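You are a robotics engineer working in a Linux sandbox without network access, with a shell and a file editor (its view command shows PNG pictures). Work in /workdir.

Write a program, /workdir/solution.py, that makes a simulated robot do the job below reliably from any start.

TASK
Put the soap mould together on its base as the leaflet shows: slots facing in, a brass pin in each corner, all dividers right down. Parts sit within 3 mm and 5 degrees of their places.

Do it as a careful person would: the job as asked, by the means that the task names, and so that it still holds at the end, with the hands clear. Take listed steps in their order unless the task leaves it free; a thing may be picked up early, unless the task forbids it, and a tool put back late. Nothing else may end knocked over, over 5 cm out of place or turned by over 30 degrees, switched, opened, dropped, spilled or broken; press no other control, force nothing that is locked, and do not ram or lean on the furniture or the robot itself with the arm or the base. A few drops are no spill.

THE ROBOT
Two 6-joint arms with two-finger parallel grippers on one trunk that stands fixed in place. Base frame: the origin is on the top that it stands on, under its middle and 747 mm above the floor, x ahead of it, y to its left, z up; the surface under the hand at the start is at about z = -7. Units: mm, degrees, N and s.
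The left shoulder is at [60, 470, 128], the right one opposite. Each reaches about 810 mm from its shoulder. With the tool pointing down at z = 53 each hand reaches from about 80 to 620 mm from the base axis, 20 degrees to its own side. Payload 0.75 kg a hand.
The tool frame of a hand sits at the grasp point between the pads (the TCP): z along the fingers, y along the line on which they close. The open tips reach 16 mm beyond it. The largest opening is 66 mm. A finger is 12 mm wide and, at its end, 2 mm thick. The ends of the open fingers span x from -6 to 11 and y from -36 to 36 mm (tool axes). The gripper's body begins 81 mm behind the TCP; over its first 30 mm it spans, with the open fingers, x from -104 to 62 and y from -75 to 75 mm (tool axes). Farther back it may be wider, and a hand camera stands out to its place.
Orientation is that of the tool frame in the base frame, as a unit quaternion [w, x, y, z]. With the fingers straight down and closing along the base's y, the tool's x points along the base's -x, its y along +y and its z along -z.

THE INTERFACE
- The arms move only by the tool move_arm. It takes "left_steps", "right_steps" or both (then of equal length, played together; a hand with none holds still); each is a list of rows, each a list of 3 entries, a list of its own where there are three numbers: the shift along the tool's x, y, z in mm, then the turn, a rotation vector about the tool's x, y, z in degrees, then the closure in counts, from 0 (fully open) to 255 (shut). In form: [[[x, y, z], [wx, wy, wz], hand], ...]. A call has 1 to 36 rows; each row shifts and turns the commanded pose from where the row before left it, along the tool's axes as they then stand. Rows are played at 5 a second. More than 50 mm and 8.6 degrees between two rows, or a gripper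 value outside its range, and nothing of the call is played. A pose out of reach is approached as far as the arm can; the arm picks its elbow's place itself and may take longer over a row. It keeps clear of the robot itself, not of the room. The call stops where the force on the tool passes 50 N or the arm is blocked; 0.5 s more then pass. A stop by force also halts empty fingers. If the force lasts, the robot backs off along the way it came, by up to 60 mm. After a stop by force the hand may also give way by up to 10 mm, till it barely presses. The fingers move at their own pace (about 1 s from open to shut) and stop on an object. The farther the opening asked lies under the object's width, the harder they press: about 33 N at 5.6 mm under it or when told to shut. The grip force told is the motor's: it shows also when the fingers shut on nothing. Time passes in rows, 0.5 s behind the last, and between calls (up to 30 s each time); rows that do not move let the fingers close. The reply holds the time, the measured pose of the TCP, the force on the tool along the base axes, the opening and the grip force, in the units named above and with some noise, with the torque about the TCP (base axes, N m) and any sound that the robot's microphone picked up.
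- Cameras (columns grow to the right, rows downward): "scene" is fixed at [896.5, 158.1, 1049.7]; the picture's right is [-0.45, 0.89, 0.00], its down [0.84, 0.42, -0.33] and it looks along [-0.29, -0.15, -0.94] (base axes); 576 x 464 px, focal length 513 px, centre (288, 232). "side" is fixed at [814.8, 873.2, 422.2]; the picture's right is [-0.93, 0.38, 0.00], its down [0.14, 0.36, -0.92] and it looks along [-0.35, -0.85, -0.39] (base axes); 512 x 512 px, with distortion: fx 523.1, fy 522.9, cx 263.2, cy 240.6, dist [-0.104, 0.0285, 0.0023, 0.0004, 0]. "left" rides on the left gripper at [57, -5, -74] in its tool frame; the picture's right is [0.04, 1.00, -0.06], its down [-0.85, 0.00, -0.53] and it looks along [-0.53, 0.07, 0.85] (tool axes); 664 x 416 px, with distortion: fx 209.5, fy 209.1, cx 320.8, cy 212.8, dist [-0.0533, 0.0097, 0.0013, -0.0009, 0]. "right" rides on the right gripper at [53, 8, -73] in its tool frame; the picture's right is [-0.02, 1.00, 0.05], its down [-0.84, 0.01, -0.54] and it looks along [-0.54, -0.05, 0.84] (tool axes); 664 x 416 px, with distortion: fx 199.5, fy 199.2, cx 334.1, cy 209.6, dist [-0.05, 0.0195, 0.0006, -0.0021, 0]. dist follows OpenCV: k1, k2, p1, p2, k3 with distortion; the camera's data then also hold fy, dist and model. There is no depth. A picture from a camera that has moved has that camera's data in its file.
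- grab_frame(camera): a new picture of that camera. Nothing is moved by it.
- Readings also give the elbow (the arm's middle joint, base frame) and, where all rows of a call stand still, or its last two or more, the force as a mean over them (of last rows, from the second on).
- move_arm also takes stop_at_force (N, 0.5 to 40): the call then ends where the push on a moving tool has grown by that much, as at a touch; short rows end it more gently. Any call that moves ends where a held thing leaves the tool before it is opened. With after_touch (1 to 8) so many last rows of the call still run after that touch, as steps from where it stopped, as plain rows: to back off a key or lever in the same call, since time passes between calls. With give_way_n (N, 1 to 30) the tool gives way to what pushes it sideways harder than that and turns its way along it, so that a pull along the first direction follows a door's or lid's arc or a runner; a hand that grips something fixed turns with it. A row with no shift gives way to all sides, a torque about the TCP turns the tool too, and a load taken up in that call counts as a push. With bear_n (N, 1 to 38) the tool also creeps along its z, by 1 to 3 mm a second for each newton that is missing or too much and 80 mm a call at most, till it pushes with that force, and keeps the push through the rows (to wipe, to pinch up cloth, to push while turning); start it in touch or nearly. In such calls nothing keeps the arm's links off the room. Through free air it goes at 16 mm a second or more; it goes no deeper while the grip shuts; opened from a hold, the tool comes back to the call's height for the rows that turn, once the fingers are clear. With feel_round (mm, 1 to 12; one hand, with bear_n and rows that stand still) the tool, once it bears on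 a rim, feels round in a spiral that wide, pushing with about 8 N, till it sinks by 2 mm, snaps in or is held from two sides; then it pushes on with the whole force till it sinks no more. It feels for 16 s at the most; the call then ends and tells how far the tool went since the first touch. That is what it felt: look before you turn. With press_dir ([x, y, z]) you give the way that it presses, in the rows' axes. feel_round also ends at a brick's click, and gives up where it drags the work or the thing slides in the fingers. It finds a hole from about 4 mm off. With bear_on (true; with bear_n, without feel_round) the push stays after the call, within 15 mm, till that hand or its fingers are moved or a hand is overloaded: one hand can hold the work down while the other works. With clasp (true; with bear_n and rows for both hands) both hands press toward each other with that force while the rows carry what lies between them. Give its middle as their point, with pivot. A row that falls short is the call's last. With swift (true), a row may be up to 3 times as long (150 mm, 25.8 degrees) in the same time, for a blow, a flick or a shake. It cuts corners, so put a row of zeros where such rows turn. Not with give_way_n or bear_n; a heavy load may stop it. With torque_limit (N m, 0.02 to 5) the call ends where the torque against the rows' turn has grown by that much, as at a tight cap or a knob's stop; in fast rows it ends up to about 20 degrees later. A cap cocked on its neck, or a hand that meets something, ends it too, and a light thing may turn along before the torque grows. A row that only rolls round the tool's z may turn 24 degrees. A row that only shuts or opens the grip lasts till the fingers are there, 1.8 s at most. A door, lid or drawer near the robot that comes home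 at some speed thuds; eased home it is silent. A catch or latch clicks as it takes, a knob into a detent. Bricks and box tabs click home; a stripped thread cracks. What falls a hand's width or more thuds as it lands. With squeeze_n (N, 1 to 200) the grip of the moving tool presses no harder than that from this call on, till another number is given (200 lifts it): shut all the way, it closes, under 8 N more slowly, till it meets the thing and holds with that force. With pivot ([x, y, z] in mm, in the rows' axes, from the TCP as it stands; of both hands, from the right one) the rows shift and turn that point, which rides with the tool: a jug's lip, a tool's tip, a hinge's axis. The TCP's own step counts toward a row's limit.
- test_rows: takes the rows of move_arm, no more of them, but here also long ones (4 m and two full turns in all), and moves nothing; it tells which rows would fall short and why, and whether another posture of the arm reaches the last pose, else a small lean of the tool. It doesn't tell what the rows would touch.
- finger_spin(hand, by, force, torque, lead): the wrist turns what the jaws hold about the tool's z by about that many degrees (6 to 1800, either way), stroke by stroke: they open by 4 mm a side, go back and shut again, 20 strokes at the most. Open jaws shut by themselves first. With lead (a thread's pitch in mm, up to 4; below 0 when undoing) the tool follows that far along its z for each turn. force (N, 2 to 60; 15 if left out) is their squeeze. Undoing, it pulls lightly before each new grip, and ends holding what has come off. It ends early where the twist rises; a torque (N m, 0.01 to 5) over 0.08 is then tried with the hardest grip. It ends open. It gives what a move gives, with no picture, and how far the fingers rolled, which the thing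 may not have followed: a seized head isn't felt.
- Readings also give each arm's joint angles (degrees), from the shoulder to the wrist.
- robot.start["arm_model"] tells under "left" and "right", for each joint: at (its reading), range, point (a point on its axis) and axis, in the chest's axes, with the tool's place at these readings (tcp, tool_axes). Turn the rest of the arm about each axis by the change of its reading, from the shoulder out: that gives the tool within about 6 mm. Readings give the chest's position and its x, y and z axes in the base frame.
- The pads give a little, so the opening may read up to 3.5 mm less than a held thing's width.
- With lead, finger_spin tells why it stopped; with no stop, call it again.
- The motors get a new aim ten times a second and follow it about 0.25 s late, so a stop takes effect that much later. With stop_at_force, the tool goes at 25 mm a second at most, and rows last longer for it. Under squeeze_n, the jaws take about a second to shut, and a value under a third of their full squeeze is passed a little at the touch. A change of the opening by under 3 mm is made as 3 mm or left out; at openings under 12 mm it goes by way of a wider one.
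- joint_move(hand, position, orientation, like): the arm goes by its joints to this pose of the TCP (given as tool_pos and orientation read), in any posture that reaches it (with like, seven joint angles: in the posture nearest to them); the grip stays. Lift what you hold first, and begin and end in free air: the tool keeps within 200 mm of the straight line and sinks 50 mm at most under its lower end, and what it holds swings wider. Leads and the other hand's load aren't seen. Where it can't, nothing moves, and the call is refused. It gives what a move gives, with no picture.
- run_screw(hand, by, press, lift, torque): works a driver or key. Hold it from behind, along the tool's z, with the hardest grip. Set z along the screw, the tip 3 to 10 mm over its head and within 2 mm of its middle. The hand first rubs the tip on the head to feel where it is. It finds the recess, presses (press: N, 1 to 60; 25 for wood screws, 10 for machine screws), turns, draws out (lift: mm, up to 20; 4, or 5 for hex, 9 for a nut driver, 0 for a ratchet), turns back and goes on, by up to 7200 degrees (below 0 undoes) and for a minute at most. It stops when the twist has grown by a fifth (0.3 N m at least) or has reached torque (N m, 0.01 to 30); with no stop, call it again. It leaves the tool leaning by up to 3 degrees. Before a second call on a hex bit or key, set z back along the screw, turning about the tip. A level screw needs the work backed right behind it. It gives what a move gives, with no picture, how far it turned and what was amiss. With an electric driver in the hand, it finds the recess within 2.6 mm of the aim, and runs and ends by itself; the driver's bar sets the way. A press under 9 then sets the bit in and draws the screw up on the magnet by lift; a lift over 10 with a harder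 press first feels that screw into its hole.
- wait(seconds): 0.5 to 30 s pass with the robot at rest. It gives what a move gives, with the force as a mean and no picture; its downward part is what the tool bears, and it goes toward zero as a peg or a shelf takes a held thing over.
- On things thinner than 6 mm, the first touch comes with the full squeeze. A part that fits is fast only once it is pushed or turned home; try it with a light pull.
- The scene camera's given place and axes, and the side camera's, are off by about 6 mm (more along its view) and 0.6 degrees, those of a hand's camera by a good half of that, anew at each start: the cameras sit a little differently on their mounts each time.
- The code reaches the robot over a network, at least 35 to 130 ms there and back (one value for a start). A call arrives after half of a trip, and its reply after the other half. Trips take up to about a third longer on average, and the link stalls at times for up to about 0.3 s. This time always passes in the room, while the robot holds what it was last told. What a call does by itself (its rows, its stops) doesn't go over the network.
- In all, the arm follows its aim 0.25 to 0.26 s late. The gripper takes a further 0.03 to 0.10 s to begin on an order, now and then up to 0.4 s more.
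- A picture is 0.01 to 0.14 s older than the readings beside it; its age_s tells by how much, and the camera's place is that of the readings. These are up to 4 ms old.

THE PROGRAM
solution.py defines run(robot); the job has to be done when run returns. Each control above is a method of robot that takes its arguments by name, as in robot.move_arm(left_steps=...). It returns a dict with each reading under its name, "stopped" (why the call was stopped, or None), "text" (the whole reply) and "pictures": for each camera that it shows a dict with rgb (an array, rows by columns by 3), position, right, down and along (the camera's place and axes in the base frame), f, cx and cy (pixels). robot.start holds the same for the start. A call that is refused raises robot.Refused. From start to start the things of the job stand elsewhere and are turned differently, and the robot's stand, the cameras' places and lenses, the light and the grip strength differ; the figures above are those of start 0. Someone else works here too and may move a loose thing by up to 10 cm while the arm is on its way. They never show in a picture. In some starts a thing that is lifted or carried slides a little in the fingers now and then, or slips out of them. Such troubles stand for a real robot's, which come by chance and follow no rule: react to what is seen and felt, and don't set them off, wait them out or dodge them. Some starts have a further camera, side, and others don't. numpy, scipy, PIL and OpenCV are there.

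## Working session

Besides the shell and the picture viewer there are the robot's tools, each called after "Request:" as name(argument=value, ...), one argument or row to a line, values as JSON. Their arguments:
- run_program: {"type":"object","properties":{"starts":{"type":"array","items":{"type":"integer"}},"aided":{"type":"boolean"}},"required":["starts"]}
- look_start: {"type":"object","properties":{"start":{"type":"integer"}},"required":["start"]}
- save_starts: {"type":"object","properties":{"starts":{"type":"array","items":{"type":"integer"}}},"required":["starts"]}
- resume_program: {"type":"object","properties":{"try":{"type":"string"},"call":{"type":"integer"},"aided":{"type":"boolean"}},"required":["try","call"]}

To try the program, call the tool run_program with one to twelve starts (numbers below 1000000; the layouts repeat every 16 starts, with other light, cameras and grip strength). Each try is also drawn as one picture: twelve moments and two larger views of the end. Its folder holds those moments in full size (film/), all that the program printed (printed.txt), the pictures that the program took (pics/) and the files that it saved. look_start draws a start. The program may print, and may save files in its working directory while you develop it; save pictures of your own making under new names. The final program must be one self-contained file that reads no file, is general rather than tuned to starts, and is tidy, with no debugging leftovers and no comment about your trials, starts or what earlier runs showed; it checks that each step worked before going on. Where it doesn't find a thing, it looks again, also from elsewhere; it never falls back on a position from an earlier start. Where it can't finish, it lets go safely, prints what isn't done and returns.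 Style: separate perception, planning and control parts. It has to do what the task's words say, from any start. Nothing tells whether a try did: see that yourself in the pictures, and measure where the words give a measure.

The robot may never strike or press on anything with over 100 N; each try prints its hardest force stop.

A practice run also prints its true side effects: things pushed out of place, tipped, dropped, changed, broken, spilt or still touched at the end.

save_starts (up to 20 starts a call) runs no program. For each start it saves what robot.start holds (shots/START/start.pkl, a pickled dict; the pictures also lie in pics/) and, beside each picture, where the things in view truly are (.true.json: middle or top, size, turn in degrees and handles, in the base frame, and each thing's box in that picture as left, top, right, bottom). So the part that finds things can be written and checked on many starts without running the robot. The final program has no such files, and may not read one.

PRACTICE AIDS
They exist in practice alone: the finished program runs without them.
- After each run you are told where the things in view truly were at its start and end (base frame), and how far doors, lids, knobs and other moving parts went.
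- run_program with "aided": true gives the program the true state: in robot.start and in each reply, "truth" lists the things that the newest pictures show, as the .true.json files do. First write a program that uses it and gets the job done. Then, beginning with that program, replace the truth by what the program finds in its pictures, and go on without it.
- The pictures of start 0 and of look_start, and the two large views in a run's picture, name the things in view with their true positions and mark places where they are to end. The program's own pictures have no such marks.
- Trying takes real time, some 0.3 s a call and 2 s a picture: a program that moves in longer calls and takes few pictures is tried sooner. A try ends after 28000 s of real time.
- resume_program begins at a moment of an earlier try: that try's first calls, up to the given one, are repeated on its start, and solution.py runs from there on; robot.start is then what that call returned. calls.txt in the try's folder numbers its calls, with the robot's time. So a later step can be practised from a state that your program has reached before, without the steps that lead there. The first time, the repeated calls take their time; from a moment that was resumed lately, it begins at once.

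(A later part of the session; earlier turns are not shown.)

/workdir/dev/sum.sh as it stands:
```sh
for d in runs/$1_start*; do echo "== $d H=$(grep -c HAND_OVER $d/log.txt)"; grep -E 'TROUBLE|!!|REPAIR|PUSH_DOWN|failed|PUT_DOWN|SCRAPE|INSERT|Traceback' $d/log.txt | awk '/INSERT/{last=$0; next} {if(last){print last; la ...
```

Request:
run_program(
  starts=[67,70,74,77,78,79,85,107,76],
)

```text
start 67: the program ran to its end; ended at 1895 s after 981 calls; force stops 0; side effects: none; picture: runs/031_start67/film.png
truly, at the start (base frame, mm): soap mould base middle [499.0, 31.0, 10.0], turned 158.0 degrees; long mould wall middle [496.0, -335.0, 24.0], turned -5.0 degrees; short mould wall middle [507.0, -200.0, 24.0], turned -5.0 degrees; long mould wall middle [500.0, -290.0, 24.0], turned -5.0 degrees; short mould wall middle [511.0, -154.0, 24.0], turned -5.0 degrees; long divider middle [504.0, -245.0, 22.0], turned -5.0 degrees; cross divider middle [331.0, 296.0, 31.0], turned 120.0 degrees; brass corner pin middle [582.0, 262.0, -3.0], turned 73.0 degrees; cross divider middle [370.0, 313.0, 31.0], turned 100.0 degrees; brass corner pin middle [513.0, 316.0, 36.0], turned 82.0 degrees; cross divider middle [411.0, 320.0, 31.0], turned -80.0 degrees; brass corner pin middle [505.0, 362.0, 36.0], turned 100.0 degrees; cross divider middle [441.0, 319.0, 31.0], turned -78.0 degrees; brass corner pin middle [496.0, 406.0, 36.0], turned 46.0 degrees; soap mould leaflet middle [178.0, -103.0, 124.0], turned 94.0 degrees; divider board middle [421.0, 322.0, 10.0], turned 100.0 degrees
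truly, at the end (base frame, mm): soap mould base middle [496.0, -18.0, 10.0], turned 172.0 degrees; long mould wall middle [486.0, -88.0, 44.0], turned -8.0 degrees; short mould wall middle [383.0, -2.0, 44.0], turned -98.0 degrees; long mould wall middle [506.0, 51.0, 44.0], turned 172.0 degrees; short mould wall middle [609.0, -34.0, 44.0], turned 82.0 degrees; long divider middle [496.0, -18.0, 47.0], turned -8.0 degrees; cross divider middle [560.0, -27.0, 55.0], turned -98.0 degrees; brass corner pin middle [599.0, -104.0, 47.0], turned -67.0 degrees; cross divider middle [433.0, -9.0, 55.0], turned 82.0 degrees; brass corner pin middle [619.0, 35.0, 47.0], turned -7.0 degrees; cross divider middle [517.0, -21.0, 55.0], turned -98.0 degrees; brass corner pin middle [374.0, -71.0, 47.0], turned 130.0 degrees; cross divider middle [475.0, -15.0, 55.0], turned -98.0 degrees; brass corner pin middle [393.0, 68.0, 47.0], turned 136.0 degrees; divider board middle [421.0, 322.0, 10.0], turned 100.0 degrees
The mould is assembled.

start 70: the program ran to its end; ended at 1626 s after 844 calls; force stops 0; side effects: none; picture: runs/031_start70/film.png
truly, at the start (base frame, mm): soap mould base middle [507.0, -58.0, 13.0], turned 60.0 degrees; long mould wall middle [434.0, -461.0, 28.0], turned -13.0 degrees; short mould wall middle [467.0, -319.0, 28.0], turned 168.0 degrees; long mould wall middle [445.0, -414.0, 28.0], turned -13.0 degrees; short mould wall middle [478.0, -272.0, 28.0], turned -13.0 degrees; long divider middle [456.0, -366.0, 26.0], turned -13.0 degrees; cross divider middle [418.0, 258.0, 35.0], turned -102.0 degrees; brass corner pin middle [633.0, 117.0, 8.0], turned -61.0 degrees; cross divider middle [476.0, 246.0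, 35.0], turned -100.0 degrees; brass corner pin middle [621.0, 193.0, 41.0], turned 79.0 degrees; cross divider middle [503.0, 244.0, 35.0], turned -101.0 degrees; brass corner pin middle [630.0, 243.0, 41.0], turned 79.0 degrees; cross divider middle [566.0, 229.0, 35.0], turned -101.0 degrees; brass corner pin middle [595.0, 331.0, 6.0], turned 157.0 degrees; soap mould leaflet middle [159.0, -53.0, 126.0], turned 81.0 degrees; mould wall board middle [456.0, -366.0, 6.0], turned 77.0 degrees
truly, at the end (base frame, mm): soap mould base middle [468.0, -50.0, 13.0], turned 39.0 degrees; long mould wall middle [421.0, 9.0, 50.0], turned -141.0 degrees; short mould wall middle [373.0, -127.0, 50.0], turned -51.0 degrees; long mould wall middle [516.0, -108.0, 50.0], turned 39.0 degrees; short mould wall middle [564.0, 27.0, 50.0], turned 129.0 degrees; long divider middle [468.0, -50.0, 52.0], turned 39.0 degrees; cross divider middle [522.0, -7.0, 61.0], turned -51.0 degrees; brass corner pin middle [611.0, -31.0, 52.0], turned 170.0 degrees; cross divider middle [486.0, -36.0, 61.0], turned 129.0 degrees; brass corner pin middle [325.0, -68.0, 52.0], turned 32.0 degrees; cross divider middle [450.0, -64.0, 61.0], turned -51.0 degrees; brass corner pin middle [516.0, 86.0, 52.0], turned 39.0 degrees; cross divider middle [415.0, -93.0, 61.0], turned 130.0 degrees; brass corner pin middle [420.0, -185.0, 52.0], turned 34.0 degrees; mould wall board middle [456.0, -368.0, 6.0], turned 77.0 degrees
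The mould is assembled.

start 74: the program ran to its end; ended at 1598 s after 789 calls; force stops 0; side effects: none; picture: runs/031_start74/film.png
truly, at the start (base frame, mm): soap mould base middle [500.0, -179.0, 17.0], turned -111.0 degrees; long mould wall middle [360.0, -539.0, 31.0], turned -16.0 degrees; short mould wall middle [397.0, -407.0, 31.0], turned -16.0 degrees; long mould wall middle [373.0, -495.0, 31.0], turned -16.0 degrees; short mould wall middle [410.0, -363.0, 31.0], turned -16.0 degrees; long divider middle [385.0, -451.0, 29.0], turned -16.0 degrees; cross divider middle [427.0, 107.0, 38.0], turned 91.0 degrees; brass corner pin middle [614.0, 39.0, 43.0], turned 91.0 degrees; cross divider middle [470.0, 108.0, 38.0], turned 91.0 degrees; brass corner pin middle [613.0, 86.0, 43.0], turned 91.0 degrees; cross divider middle [513.0, 108.0, 38.0], turned 91.0 degrees; brass corner pin middle [612.0, 134.0, 43.0], turned 91.0 degrees; cross divider middle [553.0, 106.0, 38.0], turned 91.0 degrees; brass corner pin middle [566.0, 140.0, 37.0], turned -12.0 degrees; soap mould leaflet middle [180.0, -60.0, 131.0], turned 75.0 degrees; mould wall board middle [385.0, -451.0, 10.0], turned 74.0 degrees
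truly, at the end (base frame, mm): soap mould base middle [500.0, -178.0, 17.0], turned -111.0 degrees; long mould wall middle [434.0, -153.0, 51.0], turned -111.0 degrees; short mould wall middle [541.0, -71.0, 51.0], turned 159.0 degrees; long mould wall middle [566.0, -203.0, 51.0], turned 69.0 degrees; short mould wall middle [459.0, -286.0, 51.0], turned -21.0 degrees; long divider middle [500.0, -178.0, 54.0], turned 69.0 degrees; cross divider middle [477.0, -239.0, 62.0], turned -21.0 degrees; brass corner pin middle [525.0, -311.0, 54.0], turned -12.0 degrees; cross divider middle [493.0, -198.0, 62.0], turned -21.0 degrees; brass corner pin middle [607.0, -96.0, 54.0], turned 6.0 degrees; cross divider middle [523.0, -119.0, 62.0], turned -21.0 degrees; brass corner pin middle [393.0, -261.0, 54.0], turned 89.0 degrees; cross divider middle [508.0, -159.0, 62.0], turned -21.0 degrees; brass corner pin middle [475.0, -46.0, 54.0], turned 15.0 degrees; mould wall board middle [385.0, -451.0, 10.0], turned 74.0 degrees
The mould is assembled.

start 77: the program ran to its end; ended at 1550 s after 821 calls; force stops 0; side effects: none; picture: runs/031_start77/film.png
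truly, at the start (base frame, mm): soap mould base middle [511.0, -71.0, 16.0], turned -23.0 degrees; long mould wall middle [446.0, -449.0, 31.0], turned -8.0 degrees; short mould wall middle [466.0, -302.0, 31.0], turned -8.0 degrees; long mould wall middle [453.0, -400.0, 31.0], turned -8.0 degrees; short mould wall middle [472.0, -253.0, 31.0], turned -7.0 degrees; long divider middle [459.0, -351.0, 29.0], turned -8.0 degrees; cross divider middle [439.0, 230.0, 38.0], turned -84.0 degrees; brass corner pin middle [550.0, 115.0, 8.0], turned -109.0 degrees; cross divider middle [479.0, 227.0, 38.0], turned -91.0 degrees; brass corner pin middle [649.0, 189.0, 44.0], turned 102.0 degrees; cross divider middle [511.0, 227.0, 38.0], turned -89.0 degrees; brass corner pin middle [635.0, 249.0, 44.0], turned 129.0 degrees; cross divider middle [572.0, 225.0, 38.0], turned 111.0 degrees; brass corner pin middle [634.0, 302.0, 44.0], turned 89.0 degrees; soap mould leaflet middle [178.0, 20.0, 128.0], turned 78.0 degrees; mould wall board middle [459.0, -351.0, 9.0], turned 82.0 degrees
truly, at the end (base frame, mm): soap mould base middle [478.0, -89.0, 16.0], turned -9.0 degrees; long mould wall middle [490.0, -13.0, 53.0], turned 171.0 degrees; short mould wall middle [354.0, -70.0, 53.0], turned -99.0 degrees; long mould wall middle [466.0, -165.0, 53.0], turned -9.0 degrees; short mould wall middle [601.0, -108.0, 53.0], turned 81.0 degrees; long divider middle [478.0, -89.0, 56.0], turned 171.0 degrees; cross divider middle [548.0, -99.0, 65.0], turned -99.0 degrees; brass corner pin middle [342.0, -146.0, 56.0], turned -164.0 degrees; cross divider middle [501.0, -92.0, 65.0], turned -99.0 degrees; brass corner pin middle [366.0, 6.0, 56.0], turned 20.0 degrees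; cross divider middle [409.0, -79.0, 65.0], turned -99.0 degrees; brass corner pin middle [589.0, -184.0, 56.0], turned 46.0 degrees; cross divider middle [455.0, -85.0, 65.0], turned 81.0 degrees; brass corner pin middle [613.0, -32.0, 56.0], turned 120.0 degrees; mould wall board middle [459.0, -351.0, 9.0], turned 82.0 degrees
The mould is assembled.

start 78: the program ran to its end; ended at 1351 s after 744 calls; force stops 0; side effects: none; picture: runs/031_start78/film.png
truly, at the start (base frame, mm): soap mould base middle [463.0, 3.0, 11.0], turned 0.0 degrees; long mould wall middle [664.0, -344.0, 25.0], turned 46.0 degrees; short mould wall middle [566.0, -248.0, 25.0], turned 46.0 degrees; long mould wall middle [631.0, -312.0, 25.0], turned 46.0 degrees; short mould wall middle [533.0, -217.0, 25.0], turned 46.0 degrees; long divider middle [599.0, -280.0, 23.0], turned 46.0 degrees; cross divider middle [216.0, 156.0, 31.0], turned -51.0 degrees; brass corner pin middle [397.0, 200.0, 37.0], turned 127.0 degrees; cross divider middle [246.0, 163.0, 31.0], turned -54.0 degrees; brass corner pin middle [368.0, 238.0, 37.0], turned 127.0 degrees; cross divider middle [274.0, 197.0, 31.0], turned -53.0 degrees; brass corner pin middle [340.0, 276.0, 37.0], turned 127.0 degrees; cross divider middle [302.0, 212.0, 31.0], turned -55.0 degrees; brass corner pin middle [312.0, 314.0, 37.0], turned 127.0 degrees; divider board middle [282.0, 203.0, 11.0], turned 127.0 degrees; soap mould leaflet middle [244.0, -298.0, 124.0], turned 124.0 degrees
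truly, at the end (base frame, mm): soap mould base middle [426.0, -2.0, 11.0], turned 21.0 degrees; long mould wall middle [401.0, 63.0, 45.0], turned -159.0 degrees; short mould wall middle [533.0, 38.0, 45.0], turned 111.0 degrees; long mould wall middle [451.0, -68.0, 45.0], turned 21.0 degrees; short mould wall middle [318.0, -44.0, 45.0], turned -69.0 degrees; long divider middle [426.0, -3.0, 47.0], turned 21.0 degrees; cross divider middle [446.0, 5.0, 56.0], turned -69.0 degrees; brass corner pin middle [559.0, -28.0, 47.0], turned -115.0 degrees; cross divider middle [486.0, 21.0, 56.0], turned 111.0 degrees; brass corner pin middle [344.0, -110.0, 47.0], turned -118.0 degrees; cross divider middle [366.0, -26.0, 56.0], turned -69.0 degrees; brass corner pin middle [508.0, 105.0, 47.0], turned -123.0 degrees; cross divider middle [406.0, -11.0, 56.0], turned -69.0 degrees; brass corner pin middle [293.0, 23.0, 47.0], turned -151.0 degrees; soap mould leaflet middle [244.0, -298.0, 124.0], turned 124.0 degrees
The mould is assembled.

start 79: the program ran to its end; ended at 1293 s after 692 calls; force stops 0; side effects: none; picture: runs/031_start79/film.png
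truly, at the start (base frame, mm): soap mould base middle [492.0, 89.0, 11.0], turned -179.0 degrees; long mould wall middle [510.0, -345.0, 26.0], turned -1.0 degrees; short mould wall middle [514.0, -196.0, 26.0], turned -1.0 degrees; long mould wall middle [511.0, -295.0, 26.0], turned -1.0 degrees; short mould wall middle [515.0, -146.0, 26.0], turned -1.0 degrees; long divider middle [513.0, -245.0, 24.0], turned -1.0 degrees; cross divider middle [314.0, 366.0, 33.0], turned -95.0 degrees; brass corner pin middle [565.0, 323.0, -3.0], turned 177.0 degrees; cross divider middle [360.0, 360.0, 33.0], turned -95.0 degrees; brass corner pin middle [524.0, 354.0, 39.0], turned 92.0 degrees; cross divider middle [414.0, 377.0, 33.0], turned -88.0 degrees; brass corner pin middle [521.0, 407.0, 39.0], turned 92.0 degrees; cross divider middle [458.0, 359.0, 33.0], turned -113.0 degrees; brass corner pin middle [520.0, 459.0, 39.0], turned 92.0 degrees; soap mould leaflet middle [175.0, 36.0, 123.0], turned 91.0 degrees; mould wall board middle [513.0, -245.0, 4.0], turned 89.0 degrees
truly, at the end (base frame, mm): soap mould base middle [465.0, 62.0, 11.0], turned -161.0 degrees; long mould wall middle [441.0, 135.0, 48.0], turned -161.0 degrees; short mould wall middle [347.0, 22.0, 48.0], turned -71.0 degrees; long mould wall middle [490.0, -11.0, 48.0], turned 19.0 degrees; short mould wall middle [584.0, 103.0, 48.0], turned 109.0 degrees; long divider middle [466.0, 62.0, 51.0], turned 19.0 degrees; cross divider middle [399.0, 40.0, 60.0], turned 108.0 degrees; brass corner pin middle [609.0, 30.0, 51.0], turned 74.0 degrees; cross divider middle [531.0, 85.0, 60.0], turned -71.0 degrees; brass corner pin middle [322.0, 94.0, 51.0], turned -9.0 degrees; cross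 divider middle [487.0, 70.0, 60.0], turned 109.0 degrees; brass corner pin middle [372.0, -51.0, 51.0], turned -73.0 degrees; cross divider middle [444.0, 55.0, 60.0], turned 109.0 degrees; brass corner pin middle [559.0, 175.0, 51.0], turned -60.0 degrees; divider board middle [421.0, 378.0, 11.0], turned 92.0 degrees
The mould is assembled.

start 85: the program ran to its end; ended at 1308 s after 732 calls; force stops 0; side effects: none; picture: runs/031_start85/film.png
truly, at the start (base frame, mm): soap mould base middle [487.0, 45.0, 15.0], turned 7.0 degrees; long mould wall middle [471.0, -346.0, 30.0], turned 11.0 degrees; short mould wall middle [445.0, -207.0, 30.0], turned 11.0 degrees; long mould wall middle [462.0, -299.0, 30.0], turned 11.0 degrees; short mould wall middle [436.0, -161.0, 30.0], turned 11.0 degrees; long divider middle [454.0, -253.0, 28.0], turned 11.0 degrees; cross divider middle [377.0, 343.0, 37.0], turned 83.0 degrees; brass corner pin middle [539.0, 222.0, 13.0], turned 54.0 degrees; cross divider middle [437.0, 332.0, 37.0], turned 65.0 degrees; brass corner pin middle [572.0, 280.0, 42.0], turned 83.0 degrees; cross divider middle [485.0, 314.0, 37.0], turned -97.0 degrees; brass corner pin middle [559.0, 326.0, 14.0], turned -15.0 degrees; cross divider middle [517.0, 311.0, 37.0], turned -96.0 degrees; brass corner pin middle [536.0, 403.0, 11.0], turned -6.0 degrees; soap mould leaflet middle [177.0, -1.0, 129.0], turned 90.0 degrees; mould wall board middle [454.0, -253.0, 9.0], turned 101.0 degrees
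truly, at the end (base frame, mm): soap mould base middle [472.0, 10.0, 15.0], turned 26.0 degrees; long mould wall middle [504.0, -55.0, 51.0], turned 26.0 degrees; short mould wall middle [578.0, 62.0, 51.0], turned 116.0 degrees; long mould wall middle [440.0, 75.0, 51.0], turned -154.0 degrees; short mould wall middle [365.0, -42.0, 51.0], turned -64.0 degrees; long divider middle [472.0, 10.0, 53.0], turned 26.0 degrees; cross divider middle [531.0, 39.0, 62.0], turned -64.0 degrees; brass corner pin middle [547.0, 127.0, 53.0], turned 176.0 degrees; cross divider middle [452.0, 0.0, 62.0], turned -64.0 degrees; brass corner pin middle [333.0, 23.0, 53.0], turned 15.0 degrees; cross divider middle [413.0, -19.0, 62.0], turned 116.0 degrees; brass corner pin middle [610.0, -3.0, 53.0], turned -137.0 degrees; cross divider middle [491.0, 20.0, 62.0], turned 116.0 degrees; brass corner pin middle [397.0, -107.0, 53.0], turned -80.0 degrees; divider board middle [488.0, 314.0, 15.0], turned 83.0 degrees
The mould is assembled.

start 107: the program ran to its end; ended at 1248 s after 719 calls; force stops 0; side effects: none; picture: runs/031_start107/film.png
truly, at the start (base frame, mm): soap mould base middle [495.0, -72.0, 18.0], turned 0.0 degrees; long mould wall middle [506.0, -453.0, 32.0], turned 6.0 degrees; short mould wall middle [491.0, -317.0, 32.0], turned 6.0 degrees; long mould wall middle [501.0, -408.0, 32.0], turned 6.0 degrees; short mould wall middle [487.0, -271.0, 32.0], turned 6.0 degrees; long divider middle [489.0, -376.0, 30.0], turned 6.0 degrees; cross divider middle [442.0, 220.0, 38.0], turned -97.0 degrees; brass corner pin middle [643.0, 99.0, 5.0], turned -58.0 degrees; cross divider middle [485.0, 215.0, 38.0], turned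 -97.0 degrees; brass corner pin middle [624.0, 176.0, 44.0], turned 83.0 degrees; cross divider middle [527.0, 210.0, 38.0], turned -97.0 degrees; brass corner pin middle [630.0, 221.0, 44.0], turned 157.0 degrees; cross divider middle [550.0, 219.0, 38.0], turned 81.0 degrees; brass corner pin middle [613.0, 278.0, 35.0], turned -104.0 degrees; soap mould leaflet middle [193.0, -84.0, 131.0], turned 79.0 degrees; divider board middle [537.0, 209.0, 18.0], turned 83.0 degrees
truly, at the end (base frame, mm): soap mould base middle [460.0, -66.0, 18.0], turned -11.0 degrees; long mould wall middle [474.0, 3.0, 52.0], turned 169.0 degrees; short mould wall middle [347.0, -45.0, 52.0], turned -101.0 degrees; long mould wall middle [446.0, -135.0, 52.0], turned -11.0 degrees; short mould wall middle [573.0, -88.0, 52.0], turned 79.0 degrees; long divider middle [460.0, -66.0, 54.0], turned 169.0 degrees; cross divider middle [439.0, -62.0, 63.0], turned -101.0 degrees; brass corner pin middle [587.0, -18.0, 54.0], turned -11.0 degrees; cross divider middle [397.0, -54.0, 63.0], turned -101.0 degrees; brass corner pin middle [333.0, -114.0, 54.0], turned -20.0 degrees; cross divider middle [524.0, -78.0, 63.0], turned -101.0 degrees; brass corner pin middle [360.0, 25.0, 54.0], turned 46.0 degrees; cross divider middle [482.0, -70.0, 63.0], turned 79.0 degrees; brass corner pin middle [560.0, -157.0, 54.0], turned 127.0 degrees; mould wall board middle [496.0, -363.0, 11.0], turned 96.0 degrees
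The mould is assembled.

start 76: the program ran to its end; ended at 1382 s after 746 calls; force stops 0; side effects: none; picture: runs/031_start76/film.png
truly, at the start (base frame, mm): soap mould base middle [511.0, 98.0, 15.0], turned 3.0 degrees; long mould wall middle [487.0, -334.0, 31.0], turned -26.0 degrees; short mould wall middle [555.0, -199.0, 31.0], turned -27.0 degrees; long mould wall middle [510.0, -289.0, 31.0], turned -27.0 degrees; short mould wall middle [578.0, -155.0, 31.0], turned -27.0 degrees; long divider middle [532.0, -244.0, 28.0], turned -26.0 degrees; cross divider middle [341.0, 350.0, 38.0], turned -86.0 degrees; brass corner pin middle [585.0, 278.0, 14.0], turned 2.0 degrees; cross divider middle [404.0, 352.0, 38.0], turned -90.0 degrees; brass corner pin middle [561.0, 326.0, 44.0], turned 90.0 degrees; cross divider middle [451.0, 352.0, 38.0], turned -90.0 degrees; brass corner pin middle [561.0, 378.0, 44.0], turned 90.0 degrees; cross divider middle [498.0, 352.0, 38.0], turned 107.0 degrees; brass corner pin middle [524.0, 521.0, 1.0], turned 145.0 degrees; divider board middle [462.0, 352.0, 15.0], turned 90.0 degrees; soap mould leaflet middle [181.0, -44.0, 127.0], turned 95.0 degrees
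truly, at the end (base frame, mm): soap mould base middle [485.0, 78.0, 15.0], turned 18.0 degrees; long mould wall middle [460.0, 152.0, 53.0], turned -162.0 degrees; short mould wall middle [364.0, 38.0, 53.0], turned -72.0 degrees; long mould wall middle [509.0, 4.0, 53.0], turned 18.0 degrees; short mould wall middle [605.0, 118.0, 53.0], turned 108.0 degrees; long divider middle [484.0, 78.0, 56.0], turned -161.0 degrees; cross divider middle [418.0, 56.0, 65.0], turned -71.0 degrees; brass corner pin middle [389.0, -36.0, 56.0], turned -40.0 degrees; cross divider middle [552.0, 101.0, 65.0], turned 109.0 degrees; brass corner pin middle [340.0, 112.0, 56.0], turned -143.0 degrees; cross divider middle [508.0, 85.0, 65.0], turned 109.0 degrees; brass corner pin middle [580.0, 192.0, 56.0], turned -40.0 degrees; cross divider middle [462.0, 71.0, 65.0], turned -72.0 degrees; brass corner pin middle [630.0, 44.0, 56.0], turned 24.0 degrees; divider board middle [462.0, 352.0, 15.0], turned 90.0 degrees
The mould is assembled.
```

```bash
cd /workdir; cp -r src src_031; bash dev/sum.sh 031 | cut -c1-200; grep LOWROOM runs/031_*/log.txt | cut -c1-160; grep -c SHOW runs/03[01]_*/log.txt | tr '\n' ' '
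```

```text
== runs/031_start107 H=4
 208   434  INSERT right seat(short wall 121,0)
 226   468     failed
 249   493    SCRAPE
 719  1248 END cpu 203 lw[0.3 0.4 0.2] lw[0.6 0.3 0.4] sw[0.1 0.3 0.2] sw[0.3 -0.1 0.4] pp[0.7 -0.7 0.0] pp[0.4 -0.5 0.0] pp[0.4 0.4 0.0] pp[0.7 -0.2 0.0] ld[0.7 0.7 0.2] cd[0.9 0.6 0.3] cd[0.7 0.8 0.
== runs/031_start67 H=6
 191   446  INSERT right seat(short wall -121,0)
 231   530    !! stopped in row 10 (right hand): the held thing left the tool; the commanded pose is now the measured one
 231   530    TROUBLE the right arm stopped: stopped in row 10 (right hand): the held thing left the tool; the commanded pose is n
 254   605 PUT_DOWN right [320.0 -150.0 -10.5]/90/0
 274   645    TROUBLE something is in the way of the short wall
 352   795  INSERT left seat(pin 121,-74)
 393   873    !! stopped in row 7 (left hand): the held thing left the tool; the commanded pose is now the measured one
 393   873    TROUBLE the left arm stopped: stopped in row 7 (left hand): the held thing left the tool; the commanded pose is now 
 581  1207  INSERT left seat(long divider 0,0)
 597  1232     failed
 688  1361  INSERT left seat(cross divider 23,0)
 690  1369   !! stopped in row 4 (left hand): the held thing left the tool; the commanded pose is now the measured one
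 690  1369   TROUBLE the left arm stopped: stopped in row 4 (left hand): the held thing left the tool; the commanded pose is now t
 844  1662  INSERT right seat(cross divider -68,0)
 866  1696     failed
 885  1716     failed
 908  1738     failed
 911  1740    TROUBLE the right arm cannot go straight there
 981  1895 END cpu 389 lw[0.6 0.4 0.2] lw[0.9 0.3 0.6] sw[0.2 0.3 0.5] sw[0.4 0.2 0.2] pp[0.3 -0.2 0.0] pp[0.6 -0.6 0.0] pp[0.3 0.4 0.0] pp[0.7 -0.1 0.0] ld[0.8 0.7 0.2] cd[1.0 0.8 0.4] cd[0.4 0.6 0.4
== runs/031_start70 H=8
 226   472  INSERT left seat(short wall -121,0)
 255   517    TROUBLE the pin is not seen where it should be
 283   586  INSERT left seat(pin -121,-74)
 315   636    TROUBLE the pin is not seen where it should be
 402   805  INSERT right seat(pin 121,74)
 446   894    TROUBLE the pin is not seen where it should be
 470   961 PUT_DOWN left [280.0 290.0 -8.3]/-120/0
 844  1626 END cpu 261 lw[0.5 0.1 0.1] lw[1.0 0.4 0.3] sw[0.5 -0.5 0.6] sw[0.5 0.3 0.2] pp[0.6 -0.3 0.0] pp[0.9 -0.4 0.0] pp[0.5 0.1 0.0] pp[0.7 -0.9 0.0] ld[0.5 0.5 0.1] cd[0.8 0.4 0.2] cd[0.6 0.3 0.
== runs/031_start74 H=5
 280   635  INSERT right seat(pin -121,-74)
 311   683 REPAIR seat(pin -121,-74)
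 332   735  PUT_DOWN left [250.9 266.8 -1.3]/150/83
 365   800  INSERT right seat(pin -121,74)
 372   814    TROUBLE the pin has turned in the fingers
 388   870  INSERT right seat(pin -121,74)
 444   969  PUT_DOWN left [286.4 310.0 -1.3]/180/83
 685  1396  INSERT right seat(cross divider -23,0)
 716  1453 REPAIR seat(cross divider -23,0)
 789  1598 END cpu 306 lw[0.4 0.1 0.2] lw[1.0 0.1 0.4] sw[0.7 -0.2 0.3] sw[0.5 -0.1 0.2] pp[0.1 -0.1 0.0] pp[0.8 0.7 0.0] pp[0.3 0.2 0.0] pp[1.0 0.7 0.0] ld[0.2 0.8 0.1] cd[0.4 0.1 0.1] cd[0.5 0.0 0.3
== runs/031_start76 H=4
 391   770  INSERT left seat(pin -121,74)
 418   806     failed
 746  1382 END cpu 263 lw[0.6 0.5 0.4] lw[0.7 0.6 0.4] sw[0.6 0.4 0.3] sw[0.4 0.4 0.3] pp[0.2 -0.0 0.0] pp[0.7 0.2 0.0] pp[0.3 -0.3 0.0] pp[0.9 -0.1 0.0] ld[1.0 0.6 0.3] cd[1.6 -0.0 0.6] cd[1.2 1.0 0.
== runs/031_start77 H=5
  73   204  INSERT right seat(long wall 0,-74)
 104   256    TROUBLE the long wall is not seen where it should be
 311   613  INSERT left seat(pin 121,74)
 355   682     TROUBLE the pin is not between the fingers
 393   784  INSERT right seat(pin -121,-74)
 442   874  PUT_DOWN left [320.0 366.6 -2.2]/90/83
 624  1208  INSERT right seat(cross divider -23,0)
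 657  1257 REPAIR seat(cross divider -23,0)
 748  1431  INSERT right seat(cross divider 68,0)
 769  1462     failed
 812  1526 REPAIR seat(cross divider 68,0)
 821  1550 END cpu 255 lw[0.9 1.2 0.5] lw[0.4 0.7 0.7] sw[0.6 0.3 0.5] sw[0.5 0.2 0.1] pp[1.0 0.5 0.0] pp[0.5 0.1 0.0] pp[0.6 0.5 0.0] pp[0.7 -0.3 0.0] ld[0.8 1.0 0.1] cd[1.2 0.7 0.2] cd[0.8 0.7 0.1] 
== runs/031_start78 H=4
 645  1166  INSERT left seat(cross divider 23,0)
 664  1199     failed
 744  1351 END cpu 212 lw[0.8 0.6 0.3] lw[0.5 0.0 0.2] sw[0.4 0.3 0.3] sw[0.4 0.0 0.2] pp[0.7 0.1 0.0] pp[0.3 -0.5 0.0] pp[0.7 0.6 0.0] pp[0.7 0.7 0.0] ld[0.4 0.9 0.3] cd[0.8 0.6 0.4] cd[0.4 0.1 0.3] 
== runs/031_start79 H=4
 692  1293 END cpu 247 lw[1.0 1.0 1.1] lw[0.5 0.5 0.1] sw[0.3 0.4 0.2] sw[0.2 0.4 0.6] pp[0.6 -0.2 0.0] pp[0.4 -0.0 0.0] pp[0.8 0.3 0.0] pp[0.5 -0.4 0.0] ld[0.5 1.3 0.3] cd[0.8 0.7 0.6] cd[1.0 0.4 0.2
== runs/031_start85 H=4
 311   582  INSERT right seat(pin -121,-74)
 359   664 PUT_DOWN left [380.0 130.0 -2.3]/30/0
 732  1308 END cpu 251 lw[0.7 0.4 0.3] lw[0.9 1.0 0.3] sw[1.7 -0.3 0.8] sw[1.1 1.4 1.1] pp[0.4 -1.0 0.0] pp[0.9 0.6 0.0] pp[1.2 0.2 0.0] pp[1.9 -0.6 0.0] ld[0.6 0.7 0.3] cd[1.1 0.7 0.5] cd[1.0 0.5 0.4
runs/030_start51/log.txt:1 runs/030_start56/log.txt:0 runs/030_start65/log.txt:0 runs/030_start68/log.txt:0 runs/030_start71/log.txt:0 runs/030_start73/log.txt:0 runs/030_start82/log.txt:0 runs/031_start107/log.txt:0 runs/031_start67/log.txt:1 runs/031_start70/log.txt:0 runs/031_start74/log.txt:1 runs/031_start76/log.txt:0 runs/031_start77/log.txt:0 runs/031_start78/log.txt:0 runs/031_start79/log.txt:0 runs/031_start85/log.txt:0 
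```

```bash
cd /workdir; grep -E "DRAG|home|moved b|  base " runs/031_start67/log.txt | cut -c1-150; sed -n '/^ 844 .*INSERT/,/^ 960/p' runs/031_start67/log.txt | cut -c1-150 | head -120
```

```text
  52   138    home [501.9 32.8 20.3]/158/0 target [463.1 42.5 20.3]/158/0 [25.8 19.7]
  52   138  DRAG left base@[501.9 32.8 9.3] [127.5 18.9 15.5]/-90/180 9.411940153089489 [463.0 42.4 20.3]/158/0
  64   195   base [467.8 44.7 20.3]/158/0
 696  1382    moved base@[498.2 -17.0 9.3] ev 0.70 0.60 0.99
 703  1407    home [498.2 -17.0 20.3]/172/0 target [459.4 -17.0 20.3]/177/0 [8.0 4.9]
 703  1407   base [498.2 -17.0 20.3]/172/0
 844  1662  INSERT right seat(cross divider -68,0)
 846  1670   POST_WATCHER right [561.6 -26.4 101.4]/-98/0 [-65.3 0.0 0.0 65.3 0.0 0.0]
 847  1676     dist [132, 196] q [32.7 52.3 33.9 22.7 75.1 -51.1]
 849  1676   o149 ev 0.49 0.77 d [0.2 -0.0 0.8 -1.1 -0.9 -0.5] r 0 2 rel [-0.5 -2.7 46.1 -1.3 0.2 0.8]
 849  1676   ENTER [0.0 0.0] 1
 850  1678    . aim [-0.4 -0.0 45.1] err [-1.4 0.8 5.4 0.2 0.2 -0.1]
 851  1679    . aim [-0.4 -0.0 45.1] err [-0.5 -0.1 1.9 0.1 0.2 -0.2]
 852  1681    . aim [-0.4 -0.0 45.1] err [-0.9 0.0 1.6 0.2 0.3 -0.1]
 853  1682    . aim [-0.4 -0.0 45.1] err [0.5 1.0 2.0 0.4 0.0 -0.0]
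 855  1682    o150 ev 0.47 0.78 d [0.1 0.1 -0.1 -0.1 -0.2 -0.2] r 0 2 rel [0.4 0.5 47.0 0.4 2.8 -0.0]
 856  1684    . aim [-0.3 -0.0 38.1] err [-0.9 -2.0 0.4 -0.0 0.2 0.4]
 857  1686    . aim [1.8 1.1 38.1] err [-0.3 -0.8 -0.5 -0.2 0.1 0.2]
 858  1688    . aim [1.5 0.6 34.1] err [0.3 0.3 1.7 0.0 0.3 0.1]
 859  1689    . aim [0.3 -0.1 30.5] err [1.8 -0.3 -1.1 -0.3 -0.1 0.0]
 860  1690    . aim [-0.5 0.1 25.1] err [1.5 0.1 4.4 0.3 -0.1 0.3]
 862  1690    o151 ev 0.51 0.69 d [-0.1 -0.2 0.1 0.4 -0.0 0.4] r 0 3 rel [0.9 0.4 29.3 0.3 -0.2 -0.0]
 862  1690   WORK_DOWN
 863  1692    . aim [-1.9 -0.0 23.9] err [2.8 0.8 1.5 0.2 -0.3 0.1]
 864  1694    . aim [-1.7 -0.4 18.5] err [3.4 0.9 0.9 0.0 -0.4 -0.0]
 865  1695    . aim [-2.1 -0.6 13.1] err [3.8 1.4 3.1 -0.0 -0.1 -0.1]
 866  1696    . aim [-2.4 -0.9 7.8] err [3.7 2.1 6.9 -0.1 0.3 -0.1]
 866  1696     failed
 867  1698   . aim [1.3 1.2 46.1] err [-1.9 -3.6 -7.8 -0.1 -0.3 0.7]
 869  1698   o152 ev 0.50 0.76 d [0.3 -0.0 -0.2 0.4 0.2 -0.0] r 1 3 rel [-0.5 -1.8 38.4 0.2 -0.1 0.1]
 869  1698   ENTER [0.0 0.0] -1
 870  1700    . aim [0.4 -0.6 45.1] err [0.7 -0.4 0.3 0.1 0.3 0.1]
 871  1701    . aim [0.4 -0.6 45.1] err [0.5 -0.4 1.2 0.1 0.3 0.1]
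 872  1702    . aim [0.4 -0.6 45.1] err [-0.2 0.4 0.6 0.1 0.2 0.1]
 874  1702    o153 ev 0.47 0.79 d [0.2 -0.0 -0.3 -0.3 0.3 0.1] r 0 2 rel [0.8 -0.2 45.8 -0.1 -2.8 0.0]
 875  1704    . aim [0.4 -0.7 38.1] err [0.1 -0.5 -0.2 -0.0 -0.3 0.2]
 876  1706    . aim [-1.3 -0.4 38.1] err [-1.7 0.4 2.2 0.2 0.3 0.3]
 877  1707    . aim [-0.3 -0.8 38.1] err [0.7 0.5 0.6 0.1 -0.1 0.3]
 878  1709    . aim [-1.5 -1.0 34.1] err [-0.4 0.1 -1.1 0.1 -0.2 0.2]
 879  1710    . aim [0.2 -0.2 29.1] err [-1.8 0.2 3.0 0.1 0.1 0.3]
 880  1711    . aim [1.0 -0.2 25.1] err [-1.1 -0.5 -0.3 -0.1 -0.0 0.1]
 882  1711    o154 ev 0.56 0.74 d [-0.4 -0.0 0.5 0.1 -0.0 0.0] r 1 2 rel [-0.9 -0.5 24.8 0.0 0.2 -0.1]
 882  1711   WORK_DOWN
 883  1713    . aim [0.8 0.2 19.2] err [-0.2 -1.0 -2.6 -0.4 -0.3 -0.0]
 884  1714    . aim [0.2 0.6 13.7] err [-0.7 -0.6 3.6 -0.2 0.0 0.1]
 885  1716    . aim [0.4 0.4 8.1] err [-2.1 0.1 7.2 0.1 0.4 0.3]
 885  1716     failed
 886  1718   . aim [-1.7 0.6 46.1] err [-0.7 0.2 0.3 -0.2 -0.0 -0.0]
 888  1718   o155 ev 0.49 0.77 d [0.5 0.1 -0.2 -0.6 -0.2 -0.3] r 0 2 rel [-1.6 -0.1 46.3 -0.5 0.5 0.9]
 888  1718   ENTER [0.0 1.4] 1
 889  1720    . aim [-0.4 1.7 45.1] err [-0.9 0.1 -0.9 -0.3 -0.3 0.4]
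 890  1721    . aim [-0.4 1.7 45.1] err [-1.0 0.3 -1.4 0.0 0.2 -0.1]
 891  1722    . aim [-0.4 1.7 45.1] err [0.6 1.4 0.5 0.0 0.2 -0.0]
 892  1723    . aim [-0.4 1.7 45.1] err [0.9 -0.9 0.1 -0.0 -0.1 0.1]
 894  1723    o156 ev 0.46 0.77 d [-0.2 0.2 0.0 0.3 -0.3 -0.2] r 0 2 rel [0.2 0.7 45.6 0.2 2.7 0.2]
 895  1725    . aim [-0.5 1.7 45.1] err [-0.9 -0.0 1.2 0.2 -0.0 0.0]
 896  1726    . aim [-0.5 1.7 45.1] err [-0.4 -0.6 1.1 -0.0 -0.1 0.1]
 897  1727    . aim [-0.5 1.7 45.1] err [0.3 0.2 1.1 -0.1 -0.0 0.0]
 899  1727    o157 ev 0.48 0.77 d [0.1 0.1 -0.1 0.0 -0.0 -0.1] r 0 2 rel [-0.2 1.7 46.1 -0.0 2.7 0.3]
 900  1730    . aim [-0.5 1.7 38.1] err [-2.2 0.2 -0.2 0.0 0.3 -0.1]
 901  1731    . aim [2.2 1.6 38.1] err [-1.2 -0.9 -0.6 -0.1 0.0 0.1]
 902  1732    . aim [1.9 2.2 38.1] err [-1.0 -0.6 0.5 -0.3 0.1 -0.1]
 903  1734    . aim [1.7 2.2 34.1] err [-2.1 0.6 5.8 0.3 0.9 -0.1]
 904  1735    . aim [1.3 0.8 35.0] err [-0.7 0.1 -0.9 -0.3 0.5 -0.4]
 905  1736    . aim [0.7 1.0 30.0] err [-0.4 0.1 4.2 0.0 0.3 -0.1]
 906  1738    . aim [0.4 1.0 25.1] err [0.0 -1.3 -1.3 0.1 -0.2 0.2]
 908  1738    o158 ev 0.54 0.73 d [-0.1 -0.1 0.1 -0.5 -5.3 -0.1] r 0 3 rel [-2.0 -0.6 27.3 -0.1 5.2 0.6]
 908  1738     failed
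 909  1740   . aim [-1.9 -0.6 46.1] err [-1.4 1.1 0.2 0.0 -0.1 -0.3]
 911  1740   o159 ev 0.44 0.76 d [0.2 0.2 -0.1 0.1 -0.3 -0.3] r 0 3 rel [-3.2 0.1 46.7 0.1 5.4 0.6]
 911  1740   ENTER [0.0 -1.4] -1
 911  1740    TROUBLE the right arm cannot go straight there
 913  1745 . aim [-3.2 0.1 81.7] err [2.0 1.6 -1.0 0.2 -0.4 -0.2]
 913  1745 TAKE_STOCK
 917  1758  FOLLOW_STANDS 
 917  1758    moved ev 0.60 0.63 0.99
 923  1781  FIND_MISSING 
 923  1781  o160 missing []
 923  1781   known: bb(499,-17,9;0) pb(423,323,9;0) wb(510,-240,-4;0) ld(500,-18,45;0) cd(435,-7,54;0) cd(478,-14,54;0) cd(521,-20,54;0) sw(612,-33,43
 923  1781 SHOW right [422.5 -23.4 169.9]/-141/157
 926  1797  POST_WATCHER right  
 927  1803    dist [129, 177] q [53.2 29.4 61.3 -6.7 67.4 16.5]
 929  1803  o161 ev 0.74 0.67 d [-1.1 -0.4 0.8 0.5 8.1 1.2] r 2 2
 929  1803 DELIVER right
 929  1803  INSERT right seat(cross divider -68,0)
 932  1817   POST_WATCHER right [562.3 -26.0 101.4]/-98/0 [-65.3 0.0 0.0 65.3 0.0 0.0]
 933  1822     dist [134, 198] q [32.4 50.3 37.7 23.9 71.8 -52.9]
 935  1822   o162 ev 0.52 0.77 d [0.6 0.1 0.2 -0.2 -1.0 -0.5] r 0 2 rel [-0.3 -0.1 49.7 -0.2 0.9 0.7]
 935  1822   ENTER [0.0 0.0] 1
 936  1824    . aim [-0.3 0.1 45.1] err [-0.9 -0.1 4.0 0.4 0.3 0.1]
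 937  1826    . aim [-0.3 0.1 45.1] err [-0.9 0.9 3.4 0.1 0.2 -0.2]
 938  1827    . aim [-0.3 0.1 45.1] err [-0.6 1.3 3.9 0.1 0.2 -0.2]
 939  1828    . aim [-0.3 0.1 45.1] err [-0.7 -0.2 0.2 0.3 0.0 0.1]
 941  1828    o163 ev 0.44 0.76 d [-0.1 0.0 0.0 0.0 -0.2 -0.1] r 0 2 rel [-1.6 -0.3 45.6 0.3 2.8 0.5]
 942  1830    . aim [-0.3 0.2 45.1] err [-0.3 1.7 0.9 0.3 0.3 -0.0]
 943  1831    . aim [-0.3 0.2 45.1] err [0.1 -0.6 -0.4 0.1 -0.4 0.1]
 944  1832    . aim [-0.3 0.2 45.1] err [0.6 -1.0 -1.1 0.1 -0.2 0.1]
 945  1833    . aim [-0.3 0.2 45.1] err [0.4 -0.7 -0.6 -0.1 0.1 -0.0]
 947  1833    o164 ev 0.46 0.77 d [0.1 0.1 -0.1 0.3 -0.0 -0.1] r 0 2 rel [0.5 -0.5 44.3 0.1 2.7 0.2]
 948  1836    . aim [-0.3 0.1 38.1] err [-0.3 -1.2 -1.9 -0.4 -0.0 0.1]
 949  1837    . aim [1.4 0.8 38.1] err [-1.8 -0.4 -1.1 -0.2 0.1 0.2]
 950  1838    . aim [2.3 0.5 38.1] err [-0.9 -0.2 -1.4 -0.3 -0.0 0.2]
 951  1840    . aim [1.9 0.3 34.1] err [-1.9 -1.3 0.5 -0.1 0.2 0.2]
 952  1842    . aim [1.6 0.9 29.9] err [0.3 -1.6 -4.5 -0.3 -0.4 0.2]
 953  1843    . aim [0.5 1.1 25.1] err [-1.1 -1.7 -3.5 -0.3 0.0 0.4]
 955  1843    o165 ev 0.57 0.73 d [-0.3 -0.3 0.2 -0.1 0.2 0.3] r 0 2 rel [-1.1 0.1 21.8 -0.5 -0.2 0.3]
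 955  1843   WORK_DOWN
 956  1845    . aim [0.6 1.1 16.9] err [-0.3 -0.6 -0.4 -0.1 0.2 0.2]
 957  1846    . aim [0.2 0.5 11.9] err [0.6 -1.3 -2.8 -0.6 -0.2 0.3]
 958  1847    . aim [-0.3 0.8 6.9] err [-0.6 -0.5 0.6 0.2 -0.2 0.4]
 959  1849    . aim [0.3 0.4 2.0] err [-0.8 -0.6 -0.8 -0.2 0.2 0.1]
 960  1850    . aim [0.5 0.4 -3.0] err [-1.1 -0.1 4.2 0.2 0.3 0.5]
```

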